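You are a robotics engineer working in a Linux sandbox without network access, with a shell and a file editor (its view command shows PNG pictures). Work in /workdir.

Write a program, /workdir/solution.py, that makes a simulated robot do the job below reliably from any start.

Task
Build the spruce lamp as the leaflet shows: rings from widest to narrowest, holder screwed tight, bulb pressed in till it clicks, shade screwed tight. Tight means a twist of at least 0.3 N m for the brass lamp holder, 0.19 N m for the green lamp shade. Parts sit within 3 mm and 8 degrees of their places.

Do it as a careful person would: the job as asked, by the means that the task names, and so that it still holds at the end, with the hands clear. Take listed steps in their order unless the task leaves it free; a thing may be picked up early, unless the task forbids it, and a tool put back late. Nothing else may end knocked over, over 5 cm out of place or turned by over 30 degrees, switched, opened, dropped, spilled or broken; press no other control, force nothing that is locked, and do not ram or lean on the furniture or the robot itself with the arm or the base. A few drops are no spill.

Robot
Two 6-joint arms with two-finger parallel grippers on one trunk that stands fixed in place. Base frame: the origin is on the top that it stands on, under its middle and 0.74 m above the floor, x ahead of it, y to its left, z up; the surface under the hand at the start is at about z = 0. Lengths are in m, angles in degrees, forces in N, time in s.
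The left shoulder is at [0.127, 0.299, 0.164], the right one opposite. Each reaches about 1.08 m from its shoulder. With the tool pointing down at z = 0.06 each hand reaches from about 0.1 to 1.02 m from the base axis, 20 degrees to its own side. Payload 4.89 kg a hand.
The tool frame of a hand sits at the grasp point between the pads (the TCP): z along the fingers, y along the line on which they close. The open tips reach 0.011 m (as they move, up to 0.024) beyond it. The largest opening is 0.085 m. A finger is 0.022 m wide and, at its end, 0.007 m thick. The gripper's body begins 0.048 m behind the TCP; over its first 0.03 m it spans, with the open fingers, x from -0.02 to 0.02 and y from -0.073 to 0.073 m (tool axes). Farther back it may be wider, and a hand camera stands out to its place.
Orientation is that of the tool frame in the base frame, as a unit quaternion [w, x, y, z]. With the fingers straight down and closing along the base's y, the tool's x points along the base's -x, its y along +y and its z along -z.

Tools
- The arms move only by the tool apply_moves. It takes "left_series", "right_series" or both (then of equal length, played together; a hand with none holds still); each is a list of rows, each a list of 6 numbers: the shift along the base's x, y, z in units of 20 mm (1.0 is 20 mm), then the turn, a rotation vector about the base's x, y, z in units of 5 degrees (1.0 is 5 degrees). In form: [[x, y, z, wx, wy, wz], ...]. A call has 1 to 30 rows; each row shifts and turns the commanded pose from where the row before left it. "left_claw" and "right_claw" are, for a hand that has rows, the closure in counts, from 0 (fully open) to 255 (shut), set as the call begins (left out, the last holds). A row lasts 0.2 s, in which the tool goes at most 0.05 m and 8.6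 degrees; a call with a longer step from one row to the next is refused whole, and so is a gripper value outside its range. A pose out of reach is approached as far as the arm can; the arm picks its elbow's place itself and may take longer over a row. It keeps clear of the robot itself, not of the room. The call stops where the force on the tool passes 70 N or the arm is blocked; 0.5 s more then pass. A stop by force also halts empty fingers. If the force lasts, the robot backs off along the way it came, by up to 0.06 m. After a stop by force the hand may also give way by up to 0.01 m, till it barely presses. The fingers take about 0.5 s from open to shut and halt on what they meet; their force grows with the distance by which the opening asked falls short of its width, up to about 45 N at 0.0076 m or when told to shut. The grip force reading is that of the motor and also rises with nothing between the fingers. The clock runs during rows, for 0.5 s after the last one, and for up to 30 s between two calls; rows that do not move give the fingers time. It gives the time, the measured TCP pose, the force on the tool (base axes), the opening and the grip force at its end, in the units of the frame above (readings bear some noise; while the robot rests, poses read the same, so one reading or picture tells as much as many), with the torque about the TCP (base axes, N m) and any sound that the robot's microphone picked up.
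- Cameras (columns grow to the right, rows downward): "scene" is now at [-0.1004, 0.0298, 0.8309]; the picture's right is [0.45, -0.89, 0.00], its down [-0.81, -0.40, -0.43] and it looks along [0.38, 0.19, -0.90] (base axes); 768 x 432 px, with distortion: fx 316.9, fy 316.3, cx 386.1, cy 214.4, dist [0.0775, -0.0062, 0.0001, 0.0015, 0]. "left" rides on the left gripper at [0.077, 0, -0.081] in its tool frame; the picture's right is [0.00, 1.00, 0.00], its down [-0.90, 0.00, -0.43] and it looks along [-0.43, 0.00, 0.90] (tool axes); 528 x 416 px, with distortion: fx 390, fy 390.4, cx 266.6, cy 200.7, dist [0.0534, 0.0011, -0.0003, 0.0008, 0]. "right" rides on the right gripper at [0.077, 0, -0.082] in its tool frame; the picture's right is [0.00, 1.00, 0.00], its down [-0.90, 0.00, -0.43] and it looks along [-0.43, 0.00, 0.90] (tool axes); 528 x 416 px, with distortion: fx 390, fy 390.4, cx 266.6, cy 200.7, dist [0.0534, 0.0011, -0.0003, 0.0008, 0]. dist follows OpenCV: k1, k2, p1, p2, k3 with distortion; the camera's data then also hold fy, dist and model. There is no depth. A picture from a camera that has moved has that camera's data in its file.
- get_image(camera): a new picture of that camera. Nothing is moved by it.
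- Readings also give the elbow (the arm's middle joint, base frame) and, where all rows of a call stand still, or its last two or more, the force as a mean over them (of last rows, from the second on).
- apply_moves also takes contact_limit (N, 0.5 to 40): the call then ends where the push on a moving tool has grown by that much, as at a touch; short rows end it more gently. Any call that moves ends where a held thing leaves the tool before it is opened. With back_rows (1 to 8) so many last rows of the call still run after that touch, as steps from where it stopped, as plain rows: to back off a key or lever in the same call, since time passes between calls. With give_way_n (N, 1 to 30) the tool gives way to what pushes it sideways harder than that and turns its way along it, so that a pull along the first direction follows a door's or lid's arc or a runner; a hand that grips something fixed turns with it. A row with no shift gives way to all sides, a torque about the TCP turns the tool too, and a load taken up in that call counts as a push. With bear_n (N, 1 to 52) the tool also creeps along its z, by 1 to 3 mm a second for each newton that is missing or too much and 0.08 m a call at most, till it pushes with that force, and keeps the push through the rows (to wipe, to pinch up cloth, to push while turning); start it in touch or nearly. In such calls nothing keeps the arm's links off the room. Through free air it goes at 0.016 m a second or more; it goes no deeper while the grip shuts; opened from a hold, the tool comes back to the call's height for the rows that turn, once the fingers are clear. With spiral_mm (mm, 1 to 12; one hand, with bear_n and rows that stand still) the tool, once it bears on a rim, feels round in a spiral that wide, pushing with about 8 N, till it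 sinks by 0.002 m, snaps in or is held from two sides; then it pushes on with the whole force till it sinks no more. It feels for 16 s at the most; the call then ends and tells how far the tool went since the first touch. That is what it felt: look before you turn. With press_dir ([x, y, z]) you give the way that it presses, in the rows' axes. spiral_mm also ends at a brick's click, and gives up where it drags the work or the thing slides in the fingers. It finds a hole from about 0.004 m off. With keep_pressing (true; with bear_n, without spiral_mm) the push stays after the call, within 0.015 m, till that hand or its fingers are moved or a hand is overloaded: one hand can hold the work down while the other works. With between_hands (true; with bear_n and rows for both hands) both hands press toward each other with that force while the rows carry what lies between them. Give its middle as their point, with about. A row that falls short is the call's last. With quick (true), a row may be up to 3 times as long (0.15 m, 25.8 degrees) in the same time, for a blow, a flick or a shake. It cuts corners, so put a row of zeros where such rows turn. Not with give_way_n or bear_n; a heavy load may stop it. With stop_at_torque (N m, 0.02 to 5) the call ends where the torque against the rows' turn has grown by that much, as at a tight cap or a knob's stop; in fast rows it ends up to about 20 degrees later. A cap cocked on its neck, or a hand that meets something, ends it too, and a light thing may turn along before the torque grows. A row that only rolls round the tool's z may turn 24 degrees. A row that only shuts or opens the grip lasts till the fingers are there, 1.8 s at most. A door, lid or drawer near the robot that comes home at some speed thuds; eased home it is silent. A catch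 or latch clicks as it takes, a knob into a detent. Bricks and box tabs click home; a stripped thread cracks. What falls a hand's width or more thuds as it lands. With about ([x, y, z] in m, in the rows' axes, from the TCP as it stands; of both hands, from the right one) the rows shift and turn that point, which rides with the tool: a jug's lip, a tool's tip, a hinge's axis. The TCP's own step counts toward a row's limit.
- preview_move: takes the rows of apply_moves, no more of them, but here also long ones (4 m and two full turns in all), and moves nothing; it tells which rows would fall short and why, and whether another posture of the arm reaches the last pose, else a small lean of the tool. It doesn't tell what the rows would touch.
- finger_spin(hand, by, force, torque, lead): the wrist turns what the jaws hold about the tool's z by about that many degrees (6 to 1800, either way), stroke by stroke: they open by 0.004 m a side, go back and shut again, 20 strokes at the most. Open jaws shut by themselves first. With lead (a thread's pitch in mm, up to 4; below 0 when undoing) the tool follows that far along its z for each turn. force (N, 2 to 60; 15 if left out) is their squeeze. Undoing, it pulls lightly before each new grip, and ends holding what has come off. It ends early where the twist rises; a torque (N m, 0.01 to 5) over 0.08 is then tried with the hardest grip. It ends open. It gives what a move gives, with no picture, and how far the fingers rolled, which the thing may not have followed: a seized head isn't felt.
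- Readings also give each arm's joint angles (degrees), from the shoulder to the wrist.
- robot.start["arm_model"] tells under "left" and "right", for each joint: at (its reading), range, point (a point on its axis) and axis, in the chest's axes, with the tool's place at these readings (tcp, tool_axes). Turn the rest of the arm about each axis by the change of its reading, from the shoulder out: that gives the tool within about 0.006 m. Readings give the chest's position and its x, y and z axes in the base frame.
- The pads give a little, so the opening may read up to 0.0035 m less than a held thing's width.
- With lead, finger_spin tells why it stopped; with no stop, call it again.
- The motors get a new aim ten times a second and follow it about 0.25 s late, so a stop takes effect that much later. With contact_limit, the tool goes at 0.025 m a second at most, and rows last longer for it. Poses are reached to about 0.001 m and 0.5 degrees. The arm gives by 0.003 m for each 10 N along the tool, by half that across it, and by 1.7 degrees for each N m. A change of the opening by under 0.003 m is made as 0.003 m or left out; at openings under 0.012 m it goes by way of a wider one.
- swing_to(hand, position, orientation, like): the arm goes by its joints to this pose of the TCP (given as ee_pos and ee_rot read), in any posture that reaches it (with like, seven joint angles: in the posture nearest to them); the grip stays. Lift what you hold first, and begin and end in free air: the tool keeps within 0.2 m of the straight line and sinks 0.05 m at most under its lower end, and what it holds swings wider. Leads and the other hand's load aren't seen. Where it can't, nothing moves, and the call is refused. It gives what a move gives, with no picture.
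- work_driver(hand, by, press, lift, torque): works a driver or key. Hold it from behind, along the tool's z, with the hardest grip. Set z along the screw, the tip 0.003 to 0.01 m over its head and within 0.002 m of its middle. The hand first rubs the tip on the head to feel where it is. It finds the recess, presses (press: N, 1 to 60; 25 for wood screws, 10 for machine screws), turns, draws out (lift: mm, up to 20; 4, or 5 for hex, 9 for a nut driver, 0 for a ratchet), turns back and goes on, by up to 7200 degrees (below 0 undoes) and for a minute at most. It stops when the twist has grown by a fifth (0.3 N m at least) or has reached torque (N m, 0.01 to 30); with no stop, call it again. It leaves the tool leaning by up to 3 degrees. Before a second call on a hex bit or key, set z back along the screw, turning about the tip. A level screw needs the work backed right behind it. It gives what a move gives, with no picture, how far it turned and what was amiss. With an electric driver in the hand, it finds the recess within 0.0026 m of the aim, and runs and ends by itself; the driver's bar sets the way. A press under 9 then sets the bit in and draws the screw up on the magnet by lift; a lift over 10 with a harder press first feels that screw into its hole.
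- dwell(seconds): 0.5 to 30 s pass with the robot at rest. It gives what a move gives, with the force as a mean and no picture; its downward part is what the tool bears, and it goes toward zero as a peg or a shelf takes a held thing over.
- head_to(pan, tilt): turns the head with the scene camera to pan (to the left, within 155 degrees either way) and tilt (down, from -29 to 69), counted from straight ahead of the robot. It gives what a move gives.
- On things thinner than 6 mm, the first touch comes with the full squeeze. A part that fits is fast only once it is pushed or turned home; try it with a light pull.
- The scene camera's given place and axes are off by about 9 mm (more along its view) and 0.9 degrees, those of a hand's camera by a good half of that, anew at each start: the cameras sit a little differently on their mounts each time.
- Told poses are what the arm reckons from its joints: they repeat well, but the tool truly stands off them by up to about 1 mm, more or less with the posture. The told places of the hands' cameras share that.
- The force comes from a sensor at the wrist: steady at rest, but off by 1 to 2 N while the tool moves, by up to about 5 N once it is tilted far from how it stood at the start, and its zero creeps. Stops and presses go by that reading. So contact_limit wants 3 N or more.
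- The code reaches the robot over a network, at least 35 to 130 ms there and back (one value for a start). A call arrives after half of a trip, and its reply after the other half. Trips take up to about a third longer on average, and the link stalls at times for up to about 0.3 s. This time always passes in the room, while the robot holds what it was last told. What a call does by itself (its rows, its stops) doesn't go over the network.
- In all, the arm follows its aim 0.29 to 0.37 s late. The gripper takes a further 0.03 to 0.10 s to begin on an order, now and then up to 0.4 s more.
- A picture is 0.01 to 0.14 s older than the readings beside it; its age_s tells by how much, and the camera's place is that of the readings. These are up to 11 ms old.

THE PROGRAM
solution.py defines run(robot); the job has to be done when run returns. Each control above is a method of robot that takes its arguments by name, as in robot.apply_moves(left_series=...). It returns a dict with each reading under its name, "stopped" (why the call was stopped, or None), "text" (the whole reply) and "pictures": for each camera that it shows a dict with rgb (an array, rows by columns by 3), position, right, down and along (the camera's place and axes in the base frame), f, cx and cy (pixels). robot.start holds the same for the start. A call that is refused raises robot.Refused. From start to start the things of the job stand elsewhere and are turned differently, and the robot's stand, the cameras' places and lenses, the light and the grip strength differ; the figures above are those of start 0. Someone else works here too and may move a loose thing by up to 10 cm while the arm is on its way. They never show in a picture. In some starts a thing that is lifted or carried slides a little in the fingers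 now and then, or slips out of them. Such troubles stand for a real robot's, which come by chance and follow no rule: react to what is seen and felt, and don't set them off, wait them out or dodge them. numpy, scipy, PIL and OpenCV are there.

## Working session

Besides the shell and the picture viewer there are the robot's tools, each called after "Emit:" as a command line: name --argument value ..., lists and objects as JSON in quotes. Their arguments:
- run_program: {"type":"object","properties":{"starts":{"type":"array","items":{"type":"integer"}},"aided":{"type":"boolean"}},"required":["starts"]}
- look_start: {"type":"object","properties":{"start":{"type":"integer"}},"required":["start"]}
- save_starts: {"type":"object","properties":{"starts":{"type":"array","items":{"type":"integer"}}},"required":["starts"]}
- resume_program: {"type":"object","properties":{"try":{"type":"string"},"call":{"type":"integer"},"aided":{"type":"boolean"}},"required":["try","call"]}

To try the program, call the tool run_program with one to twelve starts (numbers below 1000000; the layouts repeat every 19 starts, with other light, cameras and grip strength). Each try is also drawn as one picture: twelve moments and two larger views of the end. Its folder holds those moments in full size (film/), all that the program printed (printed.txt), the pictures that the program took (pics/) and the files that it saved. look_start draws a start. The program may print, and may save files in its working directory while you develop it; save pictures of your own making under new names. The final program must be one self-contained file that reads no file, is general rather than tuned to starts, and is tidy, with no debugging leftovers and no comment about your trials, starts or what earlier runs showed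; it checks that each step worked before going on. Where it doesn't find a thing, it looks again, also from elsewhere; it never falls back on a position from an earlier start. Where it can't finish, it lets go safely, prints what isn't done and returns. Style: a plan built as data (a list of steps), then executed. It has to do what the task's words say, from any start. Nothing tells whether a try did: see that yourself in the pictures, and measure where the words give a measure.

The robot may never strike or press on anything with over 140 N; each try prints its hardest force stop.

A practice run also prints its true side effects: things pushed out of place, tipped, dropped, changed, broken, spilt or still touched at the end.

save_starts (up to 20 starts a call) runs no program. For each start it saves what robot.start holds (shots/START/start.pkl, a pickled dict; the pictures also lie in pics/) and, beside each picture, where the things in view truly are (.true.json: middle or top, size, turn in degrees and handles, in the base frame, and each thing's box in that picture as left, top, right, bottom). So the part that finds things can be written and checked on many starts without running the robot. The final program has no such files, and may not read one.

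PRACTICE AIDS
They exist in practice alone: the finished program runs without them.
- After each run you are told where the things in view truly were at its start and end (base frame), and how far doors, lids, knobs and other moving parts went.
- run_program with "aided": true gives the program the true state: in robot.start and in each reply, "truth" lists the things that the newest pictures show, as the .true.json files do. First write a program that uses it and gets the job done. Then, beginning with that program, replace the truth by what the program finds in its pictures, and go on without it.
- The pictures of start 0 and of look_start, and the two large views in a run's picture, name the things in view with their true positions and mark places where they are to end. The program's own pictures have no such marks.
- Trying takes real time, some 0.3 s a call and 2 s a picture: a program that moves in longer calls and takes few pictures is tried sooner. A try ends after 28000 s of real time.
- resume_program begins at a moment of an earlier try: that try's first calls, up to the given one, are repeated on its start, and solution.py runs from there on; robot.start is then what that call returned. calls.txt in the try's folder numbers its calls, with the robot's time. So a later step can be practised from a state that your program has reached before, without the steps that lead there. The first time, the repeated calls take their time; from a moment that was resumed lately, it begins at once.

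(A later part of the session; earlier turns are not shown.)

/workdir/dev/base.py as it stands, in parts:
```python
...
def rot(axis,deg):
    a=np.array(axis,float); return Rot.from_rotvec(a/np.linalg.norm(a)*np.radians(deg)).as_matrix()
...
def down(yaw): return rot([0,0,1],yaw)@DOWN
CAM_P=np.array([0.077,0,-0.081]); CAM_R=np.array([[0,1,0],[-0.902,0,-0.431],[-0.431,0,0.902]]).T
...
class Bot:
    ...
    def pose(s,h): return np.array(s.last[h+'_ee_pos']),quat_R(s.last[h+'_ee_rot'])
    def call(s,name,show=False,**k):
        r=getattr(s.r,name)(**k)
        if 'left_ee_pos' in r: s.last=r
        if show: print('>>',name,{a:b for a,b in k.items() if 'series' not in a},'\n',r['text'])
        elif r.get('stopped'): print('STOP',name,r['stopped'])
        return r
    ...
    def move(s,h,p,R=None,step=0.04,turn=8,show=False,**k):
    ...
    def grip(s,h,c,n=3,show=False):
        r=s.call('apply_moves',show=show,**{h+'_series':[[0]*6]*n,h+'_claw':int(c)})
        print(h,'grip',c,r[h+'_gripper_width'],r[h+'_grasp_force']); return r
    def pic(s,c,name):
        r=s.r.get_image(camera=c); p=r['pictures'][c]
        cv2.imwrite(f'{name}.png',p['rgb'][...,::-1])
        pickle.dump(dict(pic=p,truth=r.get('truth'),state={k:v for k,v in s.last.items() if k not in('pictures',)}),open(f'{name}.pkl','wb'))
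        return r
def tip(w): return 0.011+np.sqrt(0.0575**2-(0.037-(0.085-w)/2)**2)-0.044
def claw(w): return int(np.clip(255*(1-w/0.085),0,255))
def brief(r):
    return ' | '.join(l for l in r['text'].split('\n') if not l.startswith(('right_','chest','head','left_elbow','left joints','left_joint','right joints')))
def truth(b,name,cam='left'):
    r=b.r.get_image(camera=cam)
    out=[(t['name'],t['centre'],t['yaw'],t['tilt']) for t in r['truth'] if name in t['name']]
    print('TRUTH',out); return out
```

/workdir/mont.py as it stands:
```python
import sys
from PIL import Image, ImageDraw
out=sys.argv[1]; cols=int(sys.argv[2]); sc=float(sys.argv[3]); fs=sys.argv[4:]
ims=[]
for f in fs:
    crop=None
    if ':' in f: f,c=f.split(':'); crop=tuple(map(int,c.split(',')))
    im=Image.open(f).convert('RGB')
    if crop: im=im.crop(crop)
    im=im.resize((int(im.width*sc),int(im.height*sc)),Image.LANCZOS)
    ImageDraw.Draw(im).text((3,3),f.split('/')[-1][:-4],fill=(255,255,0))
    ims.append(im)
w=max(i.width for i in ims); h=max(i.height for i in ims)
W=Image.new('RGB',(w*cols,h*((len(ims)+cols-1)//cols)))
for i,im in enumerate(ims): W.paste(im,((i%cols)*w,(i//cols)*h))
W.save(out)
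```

View /workdir/m.png

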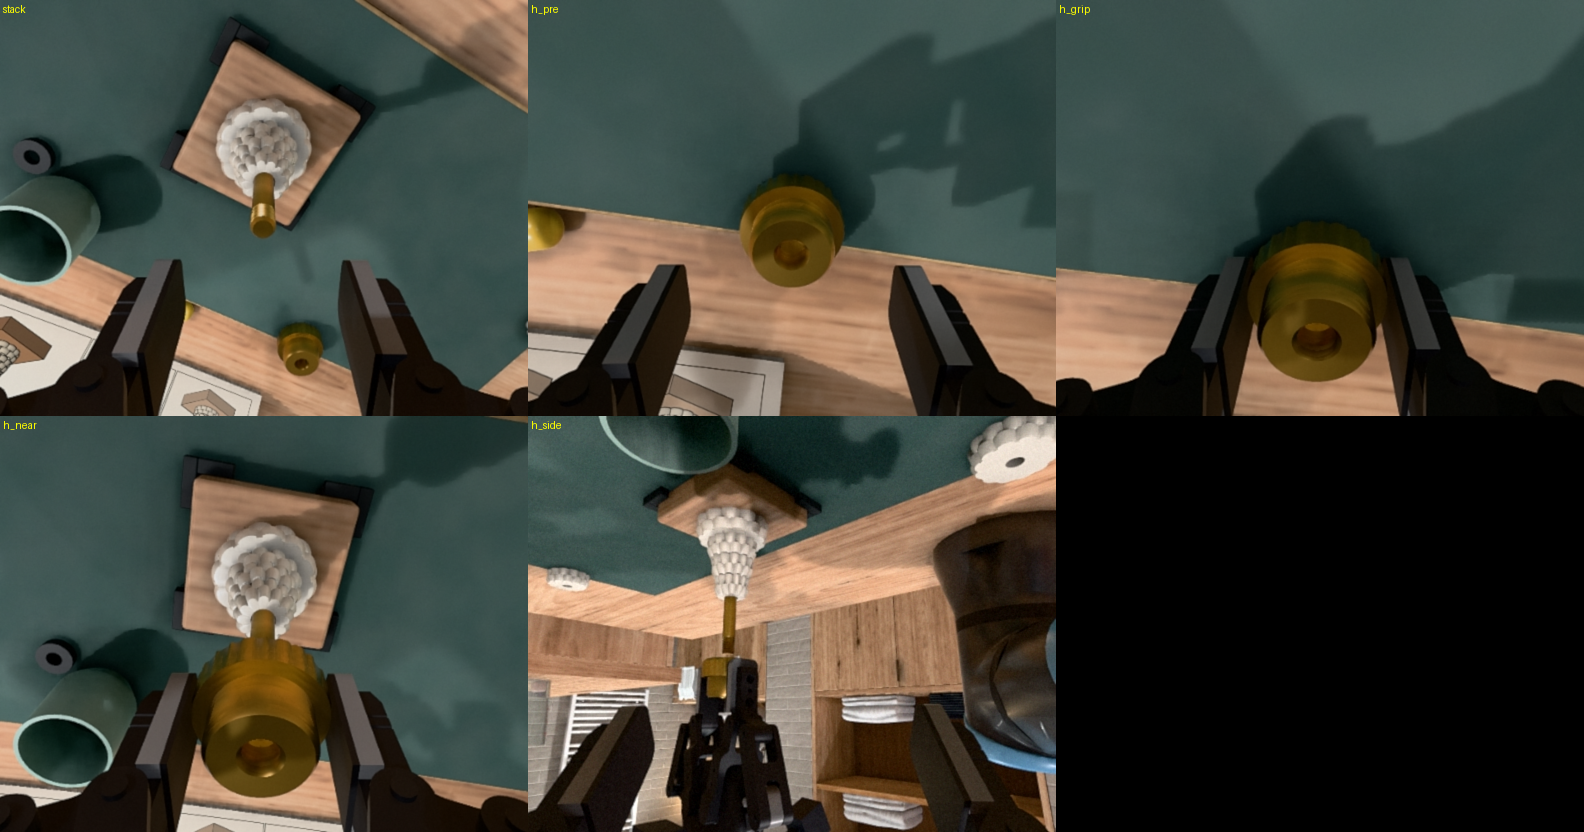

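```bash
cd /workdir; grep -n -A1 -B3 "row 5 (left hand): the force" runs/005_start14/printed.txt | cut -c1-200;  grep -n -A2 -B3 "held thing" runs/005_start14/printed.txt | cut -c1-200; cat > dev/e5.py <<'E'
def run(robot):
    b=Bot(robot)
    F=np.array([0.348,0.306,0.144])
    rings=[dict(centre=c,size=[s]) for c,s in [([0.364,0.44,0.02],.059),([0.152,0.235,0.02],.052),([0.586,0.483,0.02],.046),([0.587,0.324,0.02],.04),([0.449,0.397,0.02],.033),([0.629,0.408,0.02],.027)]]
    for i,t in enumerate(rings):
        c=np.array(t['centre']); d=t['size'][0]
        h='right' if i==1 else 'left'
        if i==1:
            b.move('left',[0.35,0.55,0.35]); b.move('left',[0.1,0.8,0.4],down(80)); b.move('left',[-0.15,0.72,0.4],down(130))
            b.move('right',[0.6,-0.25,0.4]); b.move('right',[0.25,0.1,0.35],down(45))
        if i==2:
            b.move('right',[0.25,0.1,0.35],down(45)); b.move('right',[0.4,-0.3,0.4],down(0))
            b.move('left',[0.1,0.8,0.4],down(80)); b.move('left',[0.4,0.55,0.35],down(0)); 
        R=down([0,45,0,0,0,0][i]); z=0.015+tip(d)
        for k in range(3):
            b.move(h,[c[0],c[1],0.22],R,**{h+'_claw':claw(min(0.085,d+0.02))})
            if k: c=np.array([t for t in robot.get_image(camera=h)['truth'] if abs(t['size'][0]-d)<0.002 and 'ring' in t['name']][0]['centre'])
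            b.move(h,[c[0],c[1],z],R)
            b.grip(h,255,1)
            r=b.move(h,[c[0],c[1],0.2],R)
            if not r['stopped']: break
        R=down(45 if i==1 else -20)
        b.move(h,[F[0],F[1],0.2],R)
        off=z-0.012
        b.move(h,[F[0],F[1],0.144+off+0.005],R)
        r=b.move(h,[F[0],F[1],max(0.1,0.034+0.016*i+off+0.001)],R,step=0.005,contact_limit=6)
        r=b.grip(h,claw(min(0.085,d+0.02)),1)
        b.move(h,[F[0],F[1],0.2],R)
    truth(b,'ring')
    b.pic(h,'stack')
    c=np.array([0.534,0.272]); R=down(-40); z=0.0145+tip(0.04)
    b.move(h,[c[0],c[1],0.22],R,left_claw=claw(0.06))
    b.move(h,[c[0],c[1],z],R); b.grip(h,255,1)
    b.move(h,[c[0],c[1],0.22],R)
    b.move(h,[F[0],F[1],0.22],R)
    off=z-0.012
    b.move(h,[F[0],F[1],0.144+off+0.004],R); b.pic(h,'h_near')
    b.move('right',[0.3,-0.05,0.35],down(90))
    R2=rot([1,0,0],50)@down(90)
    b.move('right',[0.30,0.13,0.2],R2); b.pic('right','h_side')
    truth(b,'holder')
E
cat dev/base.py dev/e5.py > solution.py
```

```text
4-left -> [0.3641 0.4403 0.1999] err [ 0.1  0.3 -0.1] 0.2 [-30.0, -29.1, 0.0, 132.9, 103.7, 90.0, -30.1] F [0.1, 0.1, -1.5]
5-left -> [0.3483 0.3058 0.1997] err [ 0.3 -0.2 -0.3] 0.3 [-4.0, -27.9, 0.0, 132.3, 104.1, 90.0, -23.8] F [-0.3, 0.3, -1.0]
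6-left -> [0.3485 0.3061 0.171 ] err [ 0.5  0.1 -0.3] 0.3 [-3.8, -26.5, 0.0, 136.1, 109.7, 90.2, -23.6] F [-0.3, -0.4, -0.8]
7:STOP apply_moves stopped in row 5 (left hand): the force on the tool changed by as much as was asked; the commanded pose now lies on the row's line, as far along as the tool got
8-left -> [0.3484 0.3058 0.1588] err [ 0.4 -0.2 58.8] 0.4 [-4.0, -25.8, 0.0, 137.7, 112.2, 90.0, -23.7] F [0.1, 0.1, -1.5]
31-left -> [0.5867 0.483  0.2193] err [ 0.7  0.  -0.7] 0.3 [-21.4, 5.7, 0.0, 103.0, 108.7, 90.2, -21.1] F [-0.3, 0.4, -0.3]
32-left -> [0.5857 0.4824 0.0372] err [-0.3 -0.6  0.4] 0.4 [-21.3, 19.7, 0.0, 116.9, 136.5, 90.2, -21.6] F [-0.2, -0.3, 0.4]
33-left grip 141 0.0449 29.4
34:STOP apply_moves stopped in row 5 (left hand): the held thing left the tool; the commanded pose is now the measured one
35-left -> [0.5862 0.4836 0.1659] err [  0.2   0.6 -34.1] 0.2 [-21.6, 8.5, 0.0, 108.3, 116.7, 89.9, -21.5] F [-0.2, 0.4, -0.3]
36-left -> [0.3466 0.3062 0.1999] err [-1.4  0.2 -0.1] 0.3 [-4.0, -28.4, 0.0, 132.6, 104.2, 90.2, -24.1] F [0.3, -0.3, 0.0]
```

Emit:
run_program --starts '[14]' --aided true

```text
start 14: the program ran to its end; ended at 130 s after 76 calls; force stops 0; side effects: lp holder is still touched; picture: runs/006_start14/film.png
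truly, at the start (base frame, m): porcelain scale ring middle [0.364, 0.44, 0.02], turned -105.0 degrees; porcelain scale ring middle [0.152, 0.235, 0.02], turned -34.0 degrees; porcelain scale ring middle [0.586, 0.483, 0.02], turned -132.0 degrees; porcelain scale ring middle [0.587, 0.324, 0.02], turned -136.0 degrees; porcelain scale ring middle [0.449, 0.397, 0.02], turned -86.0 degrees; porcelain scale ring middle [0.629, 0.408, 0.02], turned 55.0 degrees; brass lamp holder middle [0.534, 0.272, 0.026], turned 83.0 degrees; yellow push-in bulb middle [0.466, 0.176, 0.009], turned 149.0 degrees; green lamp shade middle [0.349, 0.152, 0.042], turned 11.0 degrees; lamp foot middle [0.348, 0.306, 0.078], turned -139.0 degrees; lamp leaflet middle [0.501, 0.004, 0.133], turned -140.0 degrees; lamp work board middle [0.368, 0.283, 0.01], turned -139.0 degrees
truly, at the end (base frame, m): porcelain scale ring middle [0.348, 0.306, 0.042], turned -124.0 degrees; porcelain scale ring middle [0.348, 0.306, 0.058], turned -28.0 degrees; porcelain scale ring middle [0.348, 0.306, 0.074], turned -156.0 degrees; porcelain scale ring middle [0.348, 0.306, 0.09], turned -163.0 degrees; porcelain scale ring middle [0.347, 0.306, 0.106], turned -104.0 degrees; porcelain scale ring middle [0.348, 0.305, 0.122], turned 34.0 degrees; brass lamp holder middle [0.348, 0.306, 0.162], turned 84.0 degrees; yellow push-in bulb middle [0.466, 0.176, 0.009], turned 149.0 degrees; green lamp shade middle [0.349, 0.152, 0.042], turned 11.0 degrees; lamp foot middle [0.348, 0.306, 0.078], turned -139.0 degrees; lamp work board middle [0.368, 0.283, 0.01], turned -139.0 degrees; lamp leaflet middle [0.501, 0.004, 0.133], turned -140.0 degrees
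es on the row's line, as far along as the tool got
left -> [0.3477 0.3058 0.1551] err [-0.3 -0.2 29.7] 0.3 [-4.0, -25.6, 0.0, 138.1, 112.7, 90.0, -24.3] F [-0.4, 0.0, -0.8]
left grip 96 0.0526 0.1
left -> [0.3486 0.3062 0.201 ] err [0.6 0.2 1. ] 0.4 [-4.4, -28.2, 0.0, 132.3, 103.9, 89.6, -24.2] F [-0.5, -0.2, -0.5]
left -> [0.6286 0.4077 0.2187] err [-0.4 -0.3 -1.3] 0.7 [-12.3, 11.1, 0.0, 96.7, 107.4, 90.3, -12.4] F [-0.6, 0.0, 0.0]
left -> [0.6296 0.4082 0.0397] err [0.6 0.2 0.8] 0.4 [-12.5, 23.7, 0.0, 110.2, 134.0, 89.9, -12.2] F [0.0, -0.2, 0.4]
left grip 255 0.0265 50.3
left -> [0.6279 0.4077 0.2   ] err [-1.1 -0.3  0. ] 0.3 [-12.4, 11.7, 0.0, 98.9, 110.3, 90.0, -12.6] F [-0.2, -0.1, -0.5]
left -> [0.3478 0.3067 0.1995] err [-0.2  0.7 -0.5] 0.2 [-4.2, -28.4, 0.0, 132.6, 104.5, 90.0, -24.2] F [0.3, 0.1, -0.3]
left -> [0.3485 0.3058 0.1762] err [ 0.5 -0.2  0.3] 0.2 [-4.1, -27.0, 0.0, 135.6, 108.8, 89.9, -24.0] F [-0.4, -0.6, 0.4]
left -> [0.348  0.3052 0.1418] err [ 0.  -0.8 -0.1] 0.3 [-3.7, -24.1, 0.0, 139.4, 115.2, 90.2, -23.6] F [-0.4, 0.4, 1.4]
left grip 114 0.0472 0.0
left -> [0.3483 0.306  0.2001] err [0.3 0.  0.1] 0.3 [-3.8, -28.0, 0.0, 132.3, 104.2, 90.2, -23.8] F [-0.2, 0.0, -0.5]
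TRUTH [('porcelain scale ring', [0.348, 0.306, 0.042], -124.0, 0), ('porcelain scale ring', [0.348, 0.306, 0.058], -28.0, 0), ('porcelain scale ring', [0.348, 0.306, 0.074], -156.0, 0), ('porcelain scale ring', [0.348, 0.306, 0.09], -163.0, 0), ('porcelain scale ring', [0.347, 0.306, 0.106], -104.0, 0), ('porcelain scale ring', [0.348, 0.305, 0.122], 34.0, 0)]
left -> [0.5335 0.2721 0.2201] err [-0.5  0.1  0.1] 0.4 [1.7, 1.1, 0.0, 107.7, 108.4, 90.0, -38.6] F [-0.6, 0.0, 0.0]
left -> [0.5336 0.2719 0.0368] err [-0.4 -0.1 -0.3] 0.3 [1.6, 16.0, 0.0, 122.6, 138.9, 89.8, -38.2] F [0.1, 0.5, 0.1]
left grip 255 0.0402 49.5
left -> [0.534  0.2719 0.2194] err [ 0.  -0.1 -0.6] 0.1 [1.7, 1.0, 0.0, 108.0, 109.0, 90.0, -38.4] F [0.4, -0.2, -1.1]
left -> [0.3477 0.3063 0.22  ] err [-0.3  0.3  0. ] 0.1 [-4.1, -29.0, 0.0, 129.9, 100.9, 90.0, -44.2] F [0.3, -0.1, -0.9]
left -> [0.3486 0.3059 0.1727] err [ 0.6 -0.1 -0.4] 0.4 [-4.0, -26.6, 0.0, 135.8, 109.2, 90.0, -43.7] F [-0.1, 0.2, -0.5]
right -> [ 0.2995 -0.0506  0.3494] err [-0.5 -0.6 -0.6] 0.3 [39.4, -9.9, 0.0, 98.7, 88.9, 90.0, -50.9] F [0.3, -0.4, -0.1]
right -> [0.3007 0.13   0.2006] err [0.7 0.  0.6] 0.2 [38.8, 9.2, 0.0, 127.6, 173.3, 53.4, -38.7] F [0.4, 0.9, 2.1]
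TRUTH [('brass lamp holder', [0.348, 0.306, 0.162], 84.0, 1)]
```

```bash
cd /workdir; grep -A1 "STOP" runs/006_start14/printed.txt | cut -c1-150; cat > dev/e6.py <<'E'
def run(robot):
    b=Bot(robot); h='left'
    b.last=robot.apply_moves(left_series=[[0]*6])
    p,R=b.pose(h)
    r=b.move(h,p-[0,0,0.02],R,step=0.002,contact_limit=4); print(brief(r))
    truth(b,'holder')
    r=b.call('apply_moves',left_series=[[0]*6]*2,bear_n=8,spiral_mm=3); print(brief(r))
    truth(b,'holder'); b.pic('right','h1')
    for k in range(8):
        r=b.call('finger_spin',hand=h,by=360,force=25,torque=0.4,lead=1.5); print(brief(r)); print(list(r.keys())[-6:])
        truth(b,'holder'); b.pic('right',f'h2_{k}')
        if k==0: print(r['text'])
E
cat dev/base.py dev/e6.py > solution.py
```

```text
STOP apply_moves stopped in row 4 (left hand): the force on the tool changed by as much as was asked; the commanded pose now lies on the row's line, a
left -> [0.3482 0.3062 0.1692] err [ 0.2  0.2 60.6] 0.2 [-4.2, -26.7, 0.0, 136.5, 110.1, 89.9, -24.1] F [1.3, -0.9, -0.4]
--
STOP apply_moves stopped in row 6 (left hand): the force on the tool changed by as much as was asked; the commanded pose now lies on the row's line, a
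left -> [0.3477 0.3058 0.1551] err [-0.3 -0.2 29.7] 0.3 [-4.0, -25.6, 0.0, 138.1, 112.7, 90.0, -24.3] F [-0.4, 0.0, -0.8]
```

Emit:
resume_program --try "006_start14" --call 76 --aided true

```text
start 14: the program ran to its end; ended at 307 s after 30 calls; force stops 0; side effects: none; picture: runs/007_start14/film.png
truly, at the start (base frame, m): porcelain scale ring middle [0.364, 0.44, 0.02], turned -105.0 degrees; porcelain scale ring middle [0.152, 0.235, 0.02], turned -34.0 degrees; porcelain scale ring middle [0.586, 0.483, 0.02], turned -132.0 degrees; porcelain scale ring middle [0.587, 0.324, 0.02], turned -136.0 degrees; porcelain scale ring middle [0.449, 0.397, 0.02], turned -86.0 degrees; porcelain scale ring middle [0.629, 0.408, 0.02], turned 55.0 degrees; brass lamp holder middle [0.534, 0.272, 0.026], turned 83.0 degrees; yellow push-in bulb middle [0.466, 0.176, 0.009], turned 149.0 degrees; green lamp shade middle [0.349, 0.152, 0.042], turned 11.0 degrees; lamp foot middle [0.348, 0.306, 0.078], turned -139.0 degrees; lamp leaflet middle [0.501, 0.004, 0.133], turned -140.0 degrees; lamp work board middle [0.368, 0.283, 0.01], turned -139.0 degrees
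truly, at the end (base frame, m): porcelain scale ring middle [0.348, 0.306, 0.042], turned -124.0 degrees; porcelain scale ring middle [0.348, 0.306, 0.058], turned -27.0 degrees; porcelain scale ring middle [0.348, 0.306, 0.074], turned -155.0 degrees; porcelain scale ring middle [0.348, 0.306, 0.09], turned -162.0 degrees; porcelain scale ring middle [0.348, 0.306, 0.106], turned -104.0 degrees; porcelain scale ring middle [0.348, 0.306, 0.122], turned 35.0 degrees; brass lamp holder middle [0.348, 0.306, 0.144], turned 47.0 degrees; yellow push-in bulb middle [0.466, 0.176, 0.009], turned 149.0 degrees; green lamp shade middle [0.349, 0.152, 0.042], turned 11.0 degrees; lamp foot middle [0.348, 0.306, 0.078], turned -138.0 degrees; lamp work board middle [0.368, 0.283, 0.01], turned -139.0 degrees; lamp leaflet middle [0.501, 0.004, 0.133], turned -140.0 degrees
 stopped: the twist at the wrist rose to the torque asked for
['chest axes', 'head pan, tilt', 'fingers rolled', 'strokes', 'truth', 'pictures']
TRUTH [('brass lamp holder', [0.348, 0.306, 0.144], 70.0, 0)]
STOP finger_spin the twist at the wrist rose to the torque asked for
clock: 267.9 | left_ee_pos: [0.3477, 0.3059, 0.1558] | left_ee_rot: [-0.008, 0.579, 0.816, 0.009] | left_force: [-0.3, -0.2, -0.3] | left_mean force: [-0.16, -0.04, -0.26] | left_ft_torque: [0.03, -0.04, 0.02] | left_gripper_width: 0.0581 | left_grasp_force: 0.0 | fingers rolled: 0.0 | strokes: 2 | stopped: the twist at the wrist rose to the torque asked for
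['chest axes', 'head pan, tilt', 'fingers rolled', 'strokes', 'truth', 'pictures']
TRUTH [('brass lamp holder', [0.348, 0.306, 0.144], 63.0, 0)]
STOP finger_spin the twist at the wrist rose to the torque asked for
clock: 280.7 | left_ee_pos: [0.3477, 0.3059, 0.1558] | left_ee_rot: [-0.008, 0.623, 0.782, 0.007] | left_force: [0.1, -0.3, -0.3] | left_mean force: [0.14, -0.33, -0.35] | left_ft_torque: [0.02, 0.01, 0.04] | left_gripper_width: 0.0581 | left_grasp_force: 0.0 | fingers rolled: 0.0 | strokes: 2 | stopped: the twist at the wrist rose to the torque asked for
['chest axes', 'head pan, tilt', 'fingers rolled', 'strokes', 'truth', 'pictures']
TRUTH [('brass lamp holder', [0.348, 0.306, 0.144], 57.0, 0)]
STOP finger_spin the twist at the wrist rose to the torque asked for
clock: 293.6 | left_ee_pos: [0.3478, 0.306, 0.1561] | left_ee_rot: [-0.008, 0.661, 0.75, 0.007] | left_force: [-0.2, -0.2, -0.2] | left_mean force: [-0.24, -0.11, -0.42] | left_ft_torque: [0.02, -0.05, 0.02] | left_gripper_width: 0.0581 | left_grasp_force: 0.0 | fingers rolled: 0.0 | strokes: 2 | stopped: the twist at the wrist rose to the torque asked for
['chest axes', 'head pan, tilt', 'fingers rolled', 'strokes', 'truth', 'pictures']
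TRUTH [('brass lamp holder', [0.348, 0.306, 0.144], 51.0, 0)]
STOP finger_spin the twist at the wrist rose to the torque asked for
clock: 306.4 | left_ee_pos: [0.3477, 0.3062, 0.156] | left_ee_rot: [-0.007, 0.696, 0.718, 0.007] | left_force: [0.0, -0.3, -0.4] | left_mean force: [-0.07, -0.15, -0.56] | left_ft_torque: [0.04, -0.01, 0.03] | left_gripper_width: 0.0581 | left_grasp_force: 0.1 | fingers rolled: 0.0 | strokes: 2 | stopped: the twist at the wrist rose to the torque asked for
['chest axes', 'head pan, tilt', 'fingers rolled', 'strokes', 'truth', 'pictures']
TRUTH [('brass lamp holder', [0.348, 0.306, 0.144], 47.0, 0)]
```

```bash
cd /workdir/runs/007_start14; grep "^clock.*|\|TRUTH" printed.txt | cut -c1-700 | head -12; cat ../006_start14/printed.txt | grep -c . ; python3 ../../mont.py /workdir/m.png 4 2 h1.png:130,60,330,330 h2_0.png:130,60,330,330 h2_1.png:130,60,330,330 h2_7.png:130,60,330,330
```

```text
clock: 133.3 | left_ee_pos: [0.3481, 0.3057, 0.1599] | left_ee_rot: [-0.001, 0.339, 0.941, 0.0] | left_force: [-1.9, -0.5, -0.6] | left_ft_torque: [0.08, 0.05, 0.05] | left_gripper_width: 0.0402 | left_grasp_force: 49.4 | stopped in row 9 (left hand): the force on the tool changed by as much as was asked; the commanded pose now lies on the row's line, as far along as the tool got
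TRUTH [('brass lamp holder', [0.348, 0.306, 0.148], 84.0, 0)]
clock: 150.7 | left_ee_pos: [0.3478, 0.3067, 0.1597] | left_ee_rot: [0.002, 0.339, 0.941, -0.001] | left_force: [1.4, -3.7, 6.3] | left_mean force: [0.93, -0.2, 7.14] | left_ft_torque: [-0.08, -0.05, -0.02] | left_gripper_width: 0.0398 | left_grasp_force: 49.7 | the left tool went since the first touch: [-0.0003, 0.0011, 0.0]
TRUTH [('brass lamp holder', [0.347, 0.307, 0.149], 85.0, 0)]
clock: 180.3 | left_ee_pos: [0.3476, 0.3062, 0.1582] | left_ee_rot: [-0.003, 0.34, 0.94, 0.002] | left_force: [-0.4, -0.2, -0.5] | left_mean force: [-0.3, -0.02, -0.52] | left_ft_torque: [0.0, -0.05, 0.02] | left_gripper_width: 0.0601 | left_grasp_force: 0.1 | fingers rolled: 360.0 | strokes: 4
TRUTH [('brass lamp holder', [0.348, 0.306, 0.147], 85.0, 0)]
clock: 210.8 | left_ee_pos: [0.3474, 0.3064, 0.1568] | left_ee_rot: [-0.005, 0.338, 0.941, 0.005] | left_force: [-0.3, -0.2, -0.4] | left_mean force: [-0.27, -0.14, -0.42] | left_ft_torque: [0.01, -0.06, 0.03] | left_gripper_width: 0.0597 | left_grasp_force: 0.1 | fingers rolled: 360.0 | strokes: 4
TRUTH [('brass lamp holder', [0.348, 0.306, 0.145], 86.0, 0)]
clock: 241.2 | left_ee_pos: [0.3474, 0.3058, 0.1554] | left_ee_rot: [-0.004, 0.338, 0.941, 0.012] | left_force: [-0.4, -0.2, -0.4] | left_mean force: [-0.32, -0.16, -0.43] | left_ft_torque: [0.01, -0.07, 0.04] | left_gripper_width: 0.0597 | left_grasp_force: 0.1 | fingers rolled: 360.0 | strokes: 4
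TRUTH [('brass lamp holder', [0.348, 0.306, 0.144], 90.0, 0)]
clock: 254.7 | left_ee_pos: [0.3475, 0.3058, 0.1556] | left_ee_rot: [-0.007, 0.534, 0.846, 0.01] | left_force: [0.2, -0.1, -0.6] | left_mean force: [0.28, -0.07, -0.67] | left_ft_torque: [0.0, 0.03, 0.04] | left_gripper_width: 0.0589 | left_grasp_force: 0.0 | fingers rolled: 9.0 | strokes: 2 | stopped: the twist at the wrist rose to the torque asked for
TRUTH [('brass lamp holder', [0.348, 0.306, 0.144], 70.0, 0)]
75
```

View /workdir/m.png

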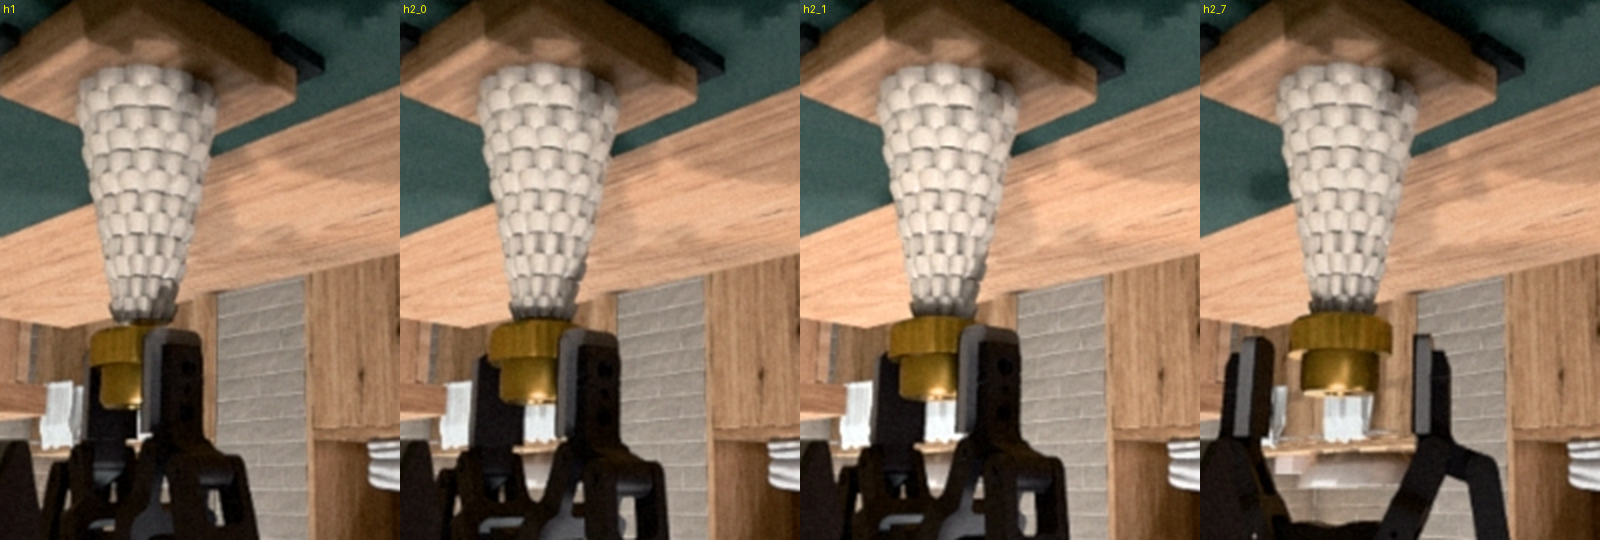

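```bash
cd /workdir; cat >> dev/base.py <<'E'
SIDE={'left':-1,'right':1}; Z=np.array([0,0,1.])
def base_of(h): return np.array([0.06,-0.42*SIDE[h],0.164])
def fk(h,q):
    s=SIDE[h]; a=np.radians(q); ph=s*a[0]
    u=np.array([np.cos(ph),np.sin(ph),0]); v=np.cross(Z,u)
    w=base_of(h)+0.425*(np.sin(a[1])*u+np.cos(a[1])*Z)+0.392*(np.sin(a[1]+a[2])*u+np.cos(a[1]+a[2])*Z)+s*0.134*v
    be=a[1]+a[2]-a[3]; e=np.cos(be)*u-np.sin(be)*Z; d=-(np.sin(be)*u+np.cos(be)*Z)
    z=d*np.sin(a[4])+s*v*np.cos(a[4]); x=-e*np.cos(s*a[5])+np.cross(z,-e)*np.sin(s*a[5])
    return w+0.1*e+0.242*z,np.c_[x,np.cross(z,x),z]
def ik(h,p,R,flip=1):
    s=SIDE[h]; z=R[:,2]; P=np.array(p)-0.242*z-base_of(h); r=np.hypot(*P[:2])
    if r<0.135: return None
    ph=np.arctan2(P[1],P[0])-np.arcsin(s*0.134/r)
    u=np.array([np.cos(ph),np.sin(ph),0]); v=np.cross(Z,u)
    q6=flip*np.arccos(np.clip(s*z@v,-1,1)); d=(z-s*v*np.cos(q6))/np.sin(q6)
    be=np.arctan2(-d@u,-d[2]); e=np.cos(be)*u-np.sin(be)*Z; W=P-0.1*e
    c=((W@u)**2+W[2]**2-0.425**2-0.392**2)/(2*0.425*0.392)
    if abs(c)>1: return None
    q3=np.arccos(c); q2=np.arctan2(W@u,W[2])-np.arctan2(0.392*np.sin(q3),0.425+0.392*c)
    q7=s*np.arctan2(R[:,0]@np.cross(z,-e),R[:,0]@-e)
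    q=np.degrees([s*ph,q2,q3,q2+q3-be,q6,q7]); q[0]=(q[0]+180)%360-180; q[3]=(q[3]+76)%360-76
    return q
def joints(b,h): q=b.last[h+'_joint angles']; return np.array(q[:2]+q[3:])
def jmove(b,h,p,R):
    q0=joints(b,h); q1=ik(h,p,R); print('jmove',q0,np.round(q1))
    n=int(np.ceil(max(np.abs(q1-q0).sum()/8,np.linalg.norm(p-b.pose(h)[0])/0.035,1)))
    P=[b.pose(h)]+[fk(h,q0+(q1-q0)*k/n) for k in range(1,n)]+[(np.array(p),R)]
    rows=[list(map(float,np.r_[(B[0]-A[0])/0.02,np.degrees(Rot.from_matrix(B[1]@A[1].T).as_rotvec())/5])) for A,B in zip(P,P[1:])]
    while rows:
        r=b.call('apply_moves',**{h+'_series':rows[:30]}); rows=rows[30:]
    return b.move(h,p,R)
E
cat > t1.py <<'E'
exec(open('dev/base.py').read())
d=pickle.load(open('shots/0/start.pkl','rb'))
for h in SIDE:
    a=d['arm_model'][h]['at']; q=a[:2]+a[3:]
    print(fk(h,q),d[h+'_ee_pos'],ik(h,*fk(h,q)),q)
print(fk('right',[38.8, 9.2, 127.6, 173.3, 53.4, -38.7]),rot([1,0,0],50)@down(90))
print(fk('left',[4.9, -3.2, 109.1, 121.6, 77.9, -36.4]))
F=np.array([0.348,0.306,0.18])
for az in range(-180,180,30):
    R=down(az)@rot([0,1,0],-45); print(az,np.round(R[:,2],2),np.round(R@CAM_P,3),[None if ik(h,F,R) is None else np.round(ik(h,F,R)) for h in SIDE])
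for az in range(-180,180,30):
    R=down(az)@rot([0,1,0],45); print(az,np.round(R[:,2],2),np.round(R@CAM_P,3),[None if ik(h,F,R) is None else np.round(ik(h,[0.46,0.37,0.035],R)) for h in ['left']])
E
python3 t1.py
```

```text
(array([0.47602387, 0.498166  , 0.34618684]), array([[-9.99999982e-01, -1.74556185e-04,  6.76619130e-05],
       [-1.74540120e-04,  9.99999957e-01,  2.37371751e-04],
       [-6.77033448e-05,  2.37359937e-04, -9.99999970e-01]])) [0.4761, 0.4983, 0.3461] [-29.09 -12.28 100.98  88.71  90.01 -29.08] [-29.09, -12.28, 100.98, 88.71, 90.01, -29.08]
(array([0.46848797, 0.07777957, 0.3538615 ]), array([[-9.99999672e-01,  1.74447587e-04,  7.90750224e-04],
       [ 1.74770501e-04,  9.99999901e-01,  4.08312573e-04],
       [-7.90678917e-04,  4.08450639e-04, -9.99999604e-01]])) [0.4683, 0.0776, 0.3539] [38.62 19.06 66.54 85.65 90.01 38.63] [38.62, 19.06, 66.54, 85.65, 90.01, 38.63]
(array([0.30042022, 0.13038336, 0.20108471]), array([[-1.58238482e-03, -9.99997717e-01, -1.43630370e-03],
       [-6.45351929e-01, -7.59764854e-05,  7.63885385e-01],
       [-7.63883750e-01,  2.13568200e-03, -6.45350335e-01]])) [[-2.22044605e-16 -1.00000000e+00  0.00000000e+00]
 [-6.42787610e-01  1.42727521e-16  7.66044443e-01]
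 [-7.66044443e-01  1.70096036e-16 -6.42787610e-01]]
(array([0.55592222, 0.19207917, 0.28020982]), array([[-0.68893342,  0.68190475,  0.24571661],
       [ 0.64142583,  0.73143865, -0.23145281],
       [-0.3375554 , -0.00184659, -0.94130385]]))
-180 [-0.71 -0.   -0.71] [0.112 0.    0.003] [array([ -3.,   4., 111.,  70.,  92., 178.]), array([  49.,   62.,   22.,   50.,   58., -141.])]
-150 [-0.61 -0.35 -0.71] [0.097 0.056 0.003] [array([ -14.,   -1.,  117.,   72.,   79., -169.]), None]
-120 [-0.35 -0.61 -0.71] [0.056 0.097 0.003] [array([ -26.,  -11.,  126.,   75.,   67., -155.]), None]
-90 [ 0.   -0.71 -0.71] [-0.     0.112  0.003] [array([ -38.,  -27.,  138.,   79.,   56., -138.]), None]
-60 [ 0.35 -0.61 -0.71] [-0.056  0.097  0.003] [array([ -50.,  -50.,  148.,   78.,   48., -118.]), None]
-30 [ 0.61 -0.35 -0.71] [-0.097  0.056  0.003] [array([-58., -82., 153.,  72.,  45., -88.]), array([ 71.,  50.,  49.,  89., 134., 105.])]
0 [ 0.71  0.   -0.71] [-0.112  0.     0.003] [array([-11., -55., 164., 153.,  82.,  -8.]), array([ 70.,  40.,  75., 134., 132.,  63.])]
30 [ 0.61  0.35 -0.71] [-0.097 -0.056  0.003] [array([ 22., -26., 155., 161., 124.,  42.]), array([ 66.,  35.,  90., 164., 114.,  27.])]
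60 [ 0.35  0.61 -0.71] [-0.056 -0.097  0.003] [array([ 28., -16., 141., 126., 135.,  88.]), array([ 58.,  31.,  97., 174.,  89.,  -1.])]
90 [ 0.    0.71 -0.71] [-0.    -0.112  0.003] [array([ 25.,  -7., 127.,  97., 130., 124.]), array([ 50.,  31.,  96., 165.,  63., -31.])]
120 [-0.35  0.61 -0.71] [ 0.056 -0.097  0.003] [array([ 18.,   1., 116.,  80., 118., 148.]), array([ 46.,  34.,  86., 135.,  47., -68.])]
150 [-0.61  0.35 -0.71] [ 0.097 -0.056  0.003] [array([  8.,   5., 111.,  73., 105., 164.]), array([  46.,   43.,   62.,   91.,   47., -110.])]
-180 [ 0.71  0.   -0.71] [-0.003 -0.     0.112] [array([-23.,  36., 164., 242.,  74., 164.])]
-150 [ 0.61  0.35 -0.71] [-0.002 -0.001  0.112] [array([   0.,   30.,  155.,  226.,  111., -158.])]
-120 [ 0.35  0.61 -0.71] [-0.001 -0.002  0.112] [array([  11.,   22.,  144.,  185.,  132., -116.])]
-90 [-0.    0.71 -0.71] [ 0.    -0.003  0.112] [array([ 12.,  19., 130., 138., 134., -73.])]
-60 [-0.35  0.61 -0.71] [ 0.001 -0.002  0.112] [array([  7.,  23., 116., 108., 124., -43.])]
-30 [-0.61  0.35 -0.71] [ 0.002 -0.001  0.112] [array([  0.,  27., 107.,  93., 111., -22.])]
0 [-0.71  0.   -0.71] [0.003 0.    0.112] [array([ -9.,  28., 105.,  88.,  96.,  -6.])]
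30 [-0.61 -0.35 -0.71] [0.002 0.001 0.112] [array([-18.,  25., 109.,  90.,  81.,   9.])]
60 [-0.35 -0.61 -0.71] [0.001 0.002 0.112] [array([-27.,  19., 119.,  99.,  67.,  25.])]
90 [-0.   -0.71 -0.71] [0.    0.003 0.112] [array([-36.,  12., 134., 115.,  55.,  45.])]
120 [ 0.35 -0.61 -0.71] [-0.001  0.002  0.112] [array([-41.,   7., 150., 146.,  46.,  74.])]
150 [ 0.61 -0.35 -0.71] [-0.002  0.001  0.112] [array([-40.,  19., 163., 202.,  48., 117.])]
```

```bash
cd /workdir; cat > dev/e7.py <<'E'
import time
def roll(b,h,deg,per,**k):
    n=int(np.ceil(abs(deg)/per)); z=b.pose(h)[1][:,2]
    return b.call('apply_moves',**{h+'_series':[[0,0,0,0,0,-deg/n/5]]*n},**k)
def screw(b,h,name,w,top):
    total=0
    for k in range(7):
        q=joints(b,h)[5]
        r=roll(b,h,q+165,18,bear_n=3,stop_at_torque=0.12); total+=q-joints(b,h)[5]; print(total,brief(r))
        truth(b,name)
        if r['stopped']: break
        b.grip(h,claw(w+0.012),1); print(brief(b.last))
        roll(b,h,-330,22); b.grip(h,255,1); print(brief(b.last))
    for k in range(20):
        r=roll(b,h,2,2); print(joints(b,h)[5],r['left_ft_torque'],r['left_force'],[l for l in r['text'].split('\n') if ':' not in l or 'sound' in l])
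        if r['left_ft_torque'][2]>top: break
    truth(b,name)
    b.grip(h,claw(w+0.015),2); print(brief(b.last))
    truth(b,name)
def run(robot):
    b=Bot(robot); h='left'; F=np.array([0.348,0.306,0.144])
    b.last=robot.apply_moves(left_series=[[0]*6])
    b.move('right',[0.30,0.08,0.25])
    p,R=b.pose(h)
    r=b.move(h,p-[0,0,0.02],R,step=0.002,contact_limit=4); print(brief(r))
    screw(b,h,'holder',0.04,0.5)
    b.move(h,b.pose(h)[0]+[0,0,0.06])
    jmove(b,h,F+[0,0,0.07],down(-20)); b.pic(h,'holder_on')
    c=np.array([0.466,0.176,0]); R=down(59-90)
    jmove(b,h,c+[0,0,0.2],R); b.grip(h,claw(0.06),1)
    b.move(h,c+[0,0,0.07],R); b.pic(h,'b_pre')
    b.move(h,c+[0,0,0.004+tip(0.042)],R,step=0.01,contact_limit=6); b.grip(h,claw(0.037),1); b.pic(h,'b_grip')
    b.move(h,c+[0,0,0.1],R)
    c=np.array([0.47,0.35,0.012]); R=down(-60-90+180)
    b.move(h,c+[0,0,0.1],R)
    b.move(h,c+[0,0,0.004+tip(0.042)],R,step=0.01,contact_limit=4); b.grip(h,claw(0.06),1); b.pic(h,'b_rel')
    b.move(h,c+[0,0,0.06],R); b.pic(h,'b_rel2'); truth(b,'bulb')
E
cat dev/base.py dev/e7.py > solution.py
```

```text
(no output)
```

Emit:
resume_program --try "006_start14" --call 76 --aided true

```text
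start 14: the program ran to its end; ended at 221 s after 63 calls; force stops 0; side effects: none; picture: runs/008_start14/film.png
truly, at the start (base frame, m): porcelain scale ring middle [0.364, 0.44, 0.02], turned -105.0 degrees; porcelain scale ring middle [0.152, 0.235, 0.02], turned -34.0 degrees; porcelain scale ring middle [0.586, 0.483, 0.02], turned -132.0 degrees; porcelain scale ring middle [0.587, 0.324, 0.02], turned -136.0 degrees; porcelain scale ring middle [0.449, 0.397, 0.02], turned -86.0 degrees; porcelain scale ring middle [0.629, 0.408, 0.02], turned 55.0 degrees; brass lamp holder middle [0.534, 0.272, 0.026], turned 83.0 degrees; yellow push-in bulb middle [0.466, 0.176, 0.009], turned 149.0 degrees; green lamp shade middle [0.349, 0.152, 0.042], turned 11.0 degrees; lamp foot middle [0.348, 0.306, 0.078], turned -139.0 degrees; lamp leaflet middle [0.501, 0.004, 0.133], turned -140.0 degrees; lamp work board middle [0.368, 0.283, 0.01], turned -139.0 degrees
truly, at the end (base frame, m): porcelain scale ring middle [0.348, 0.306, 0.042], turned -125.0 degrees; porcelain scale ring middle [0.348, 0.306, 0.058], turned -29.0 degrees; porcelain scale ring middle [0.348, 0.306, 0.074], turned -157.0 degrees; porcelain scale ring middle [0.348, 0.306, 0.09], turned -163.0 degrees; porcelain scale ring middle [0.348, 0.306, 0.106], turned -105.0 degrees; porcelain scale ring middle [0.348, 0.306, 0.122], turned 36.0 degrees; brass lamp holder middle [0.348, 0.306, 0.144], turned 69.0 degrees; yellow push-in bulb middle [0.464, 0.173, 0.009], turned 149.0 degrees; green lamp shade middle [0.349, 0.152, 0.042], turned 11.0 degrees; lamp foot middle [0.348, 0.306, 0.078], turned -140.0 degrees; lamp work board middle [0.368, 0.283, 0.01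], turned -139.0 degrees; lamp leaflet middle [0.501, 0.004, 0.133], turned -140.0 degrees
.34] [0.0, 0.2, -0.4] []
-140.4 [-0.08, 0.06, 0.27] [0.7, 0.3, -0.2] []
-142.9 [0.02, -0.06, 0.19] [-0.1, -0.4, -0.1] []
-144.9 [-0.06, -0.06, 0.04] [-0.3, 0.2, -0.2] []
-146.9 [0.04, 0.02, 0.0] [0.2, -0.2, 0.1] []
-148.5 [-0.02, -0.01, 0.32] [0.2, 0.1, -0.2] []
-150.5 [-0.02, -0.06, 0.37] [-0.1, -0.1, 0.1] []
-152.5 [0.01, 0.05, 0.4] [0.7, -0.6, -0.2] []
-154.4 [-0.01, 0.02, 0.43] [0.7, -0.5, 0.0] []
-156.3 [-0.02, -0.03, 0.43] [0.1, -0.6, 0.0] []
-158.1 [0.0, -0.07, 0.47] [0.0, -0.5, -0.3] []
-160.3 [-0.07, -0.01, 0.51] [0.1, -0.4, 0.2] []
TRUTH [('brass lamp holder', [0.348, 0.306, 0.144], 69.0, 0)]
left grip 90 0.055 0.1
clock: 194.1 | left_ee_pos: [0.3489, 0.306, 0.1546] | left_ee_rot: [0.0, 0.98, 0.201, 0.001] | left_force: [-0.2, 0.1, 0.0] | left_mean force: [-0.12, 0.22, 0.02] | left_ft_torque: [-0.04, -0.01, 0.02] | left_gripper_width: 0.055 | left_grasp_force: 0.1
TRUTH [('brass lamp holder', [0.348, 0.306, 0.144], 69.0, 0)]
left -> [0.3484 0.3062 0.2146] err [-0.5  0.2  0. ] 0.1 [-4.1, -28.8, 0.0, 130.6, 102.0, 90.0, -160.9] F [-0.1, 0.0, 0.0]
jmove [  -4.1  -28.8  130.6  102.    90.  -160.9] [ -4. -29. 131. 102.  90. -24.]
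left -> [0.3485 0.3063 0.2143] err [0.5 0.3 0.3] 0.2 [-4.2, -28.8, 0.0, 130.6, 101.9, 89.8, -24.5] F [0.2, 0.1, 0.0]
jmove [ -4.2 -28.8 130.6 101.9  89.8 -24.5] [ 15.  -1. 113. 112.  90. -16.]
left -> [0.4664 0.1766 0.1999] err [ 0.4  0.6 -0.1] 0.5 [14.3, -1.3, 0.0, 113.4, 112.1, 89.6, -16.3] F [-0.1, 0.0, -0.2]
left grip 75 0.0601 0.0
left -> [0.4655 0.1758 0.0702] err [-0.5 -0.2  0.2] 0.2 [14.7, 9.5, 0.0, 124.2, 133.9, 90.1, -16.5] F [-0.3, 0.3, 0.1]
STOP apply_moves stopped in row 5 (left hand): the force on the tool changed by as much as was asked; the commanded pose now lies on the row's line, as far along as the tool got
left -> [0.4658 0.1755 0.031 ] err [-0.2 -0.5  4.6] 0.2 [14.7, 14.3, 0.0, 126.3, 140.8, 90.2, -16.4] F [-0.2, 0.1, 1.2]
left grip 144 0.0374 2.8
left -> [0.4651 0.1754 0.096 ] err [-0.9 -0.6 -4. ] 0.7 [14.4, 6.9, 0.0, 122.2, 128.5, 89.4, -16.8] F [-0.1, 0.1, -0.8]
left -> [0.4699 0.3494 0.1126] err [-0.1 -0.6  0.6] 0.4 [-9.3, -2.9, 0.0, 129.5, 126.7, 89.6, 21.0] F [0.0, -0.4, -0.8]
left -> [0.4702 0.3506 0.0381] err [ 0.2  0.6 -0.3] 0.4 [-9.1, 6.6, 0.0, 134.9, 141.9, 90.1, 20.7] F [-0.4, -0.1, 0.2]
left grip 75 0.0601 0.1
left -> [0.4695 0.3498 0.0715] err [-0.5 -0.2 -0.5] 0.4 [-9.2, 1.9, 0.0, 132.7, 134.7, 89.7, 20.6] F [0.2, 0.0, -0.8]
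TRUTH [('yellow push-in bulb', [0.464, 0.173, 0.009], 149.0, 90)]
```

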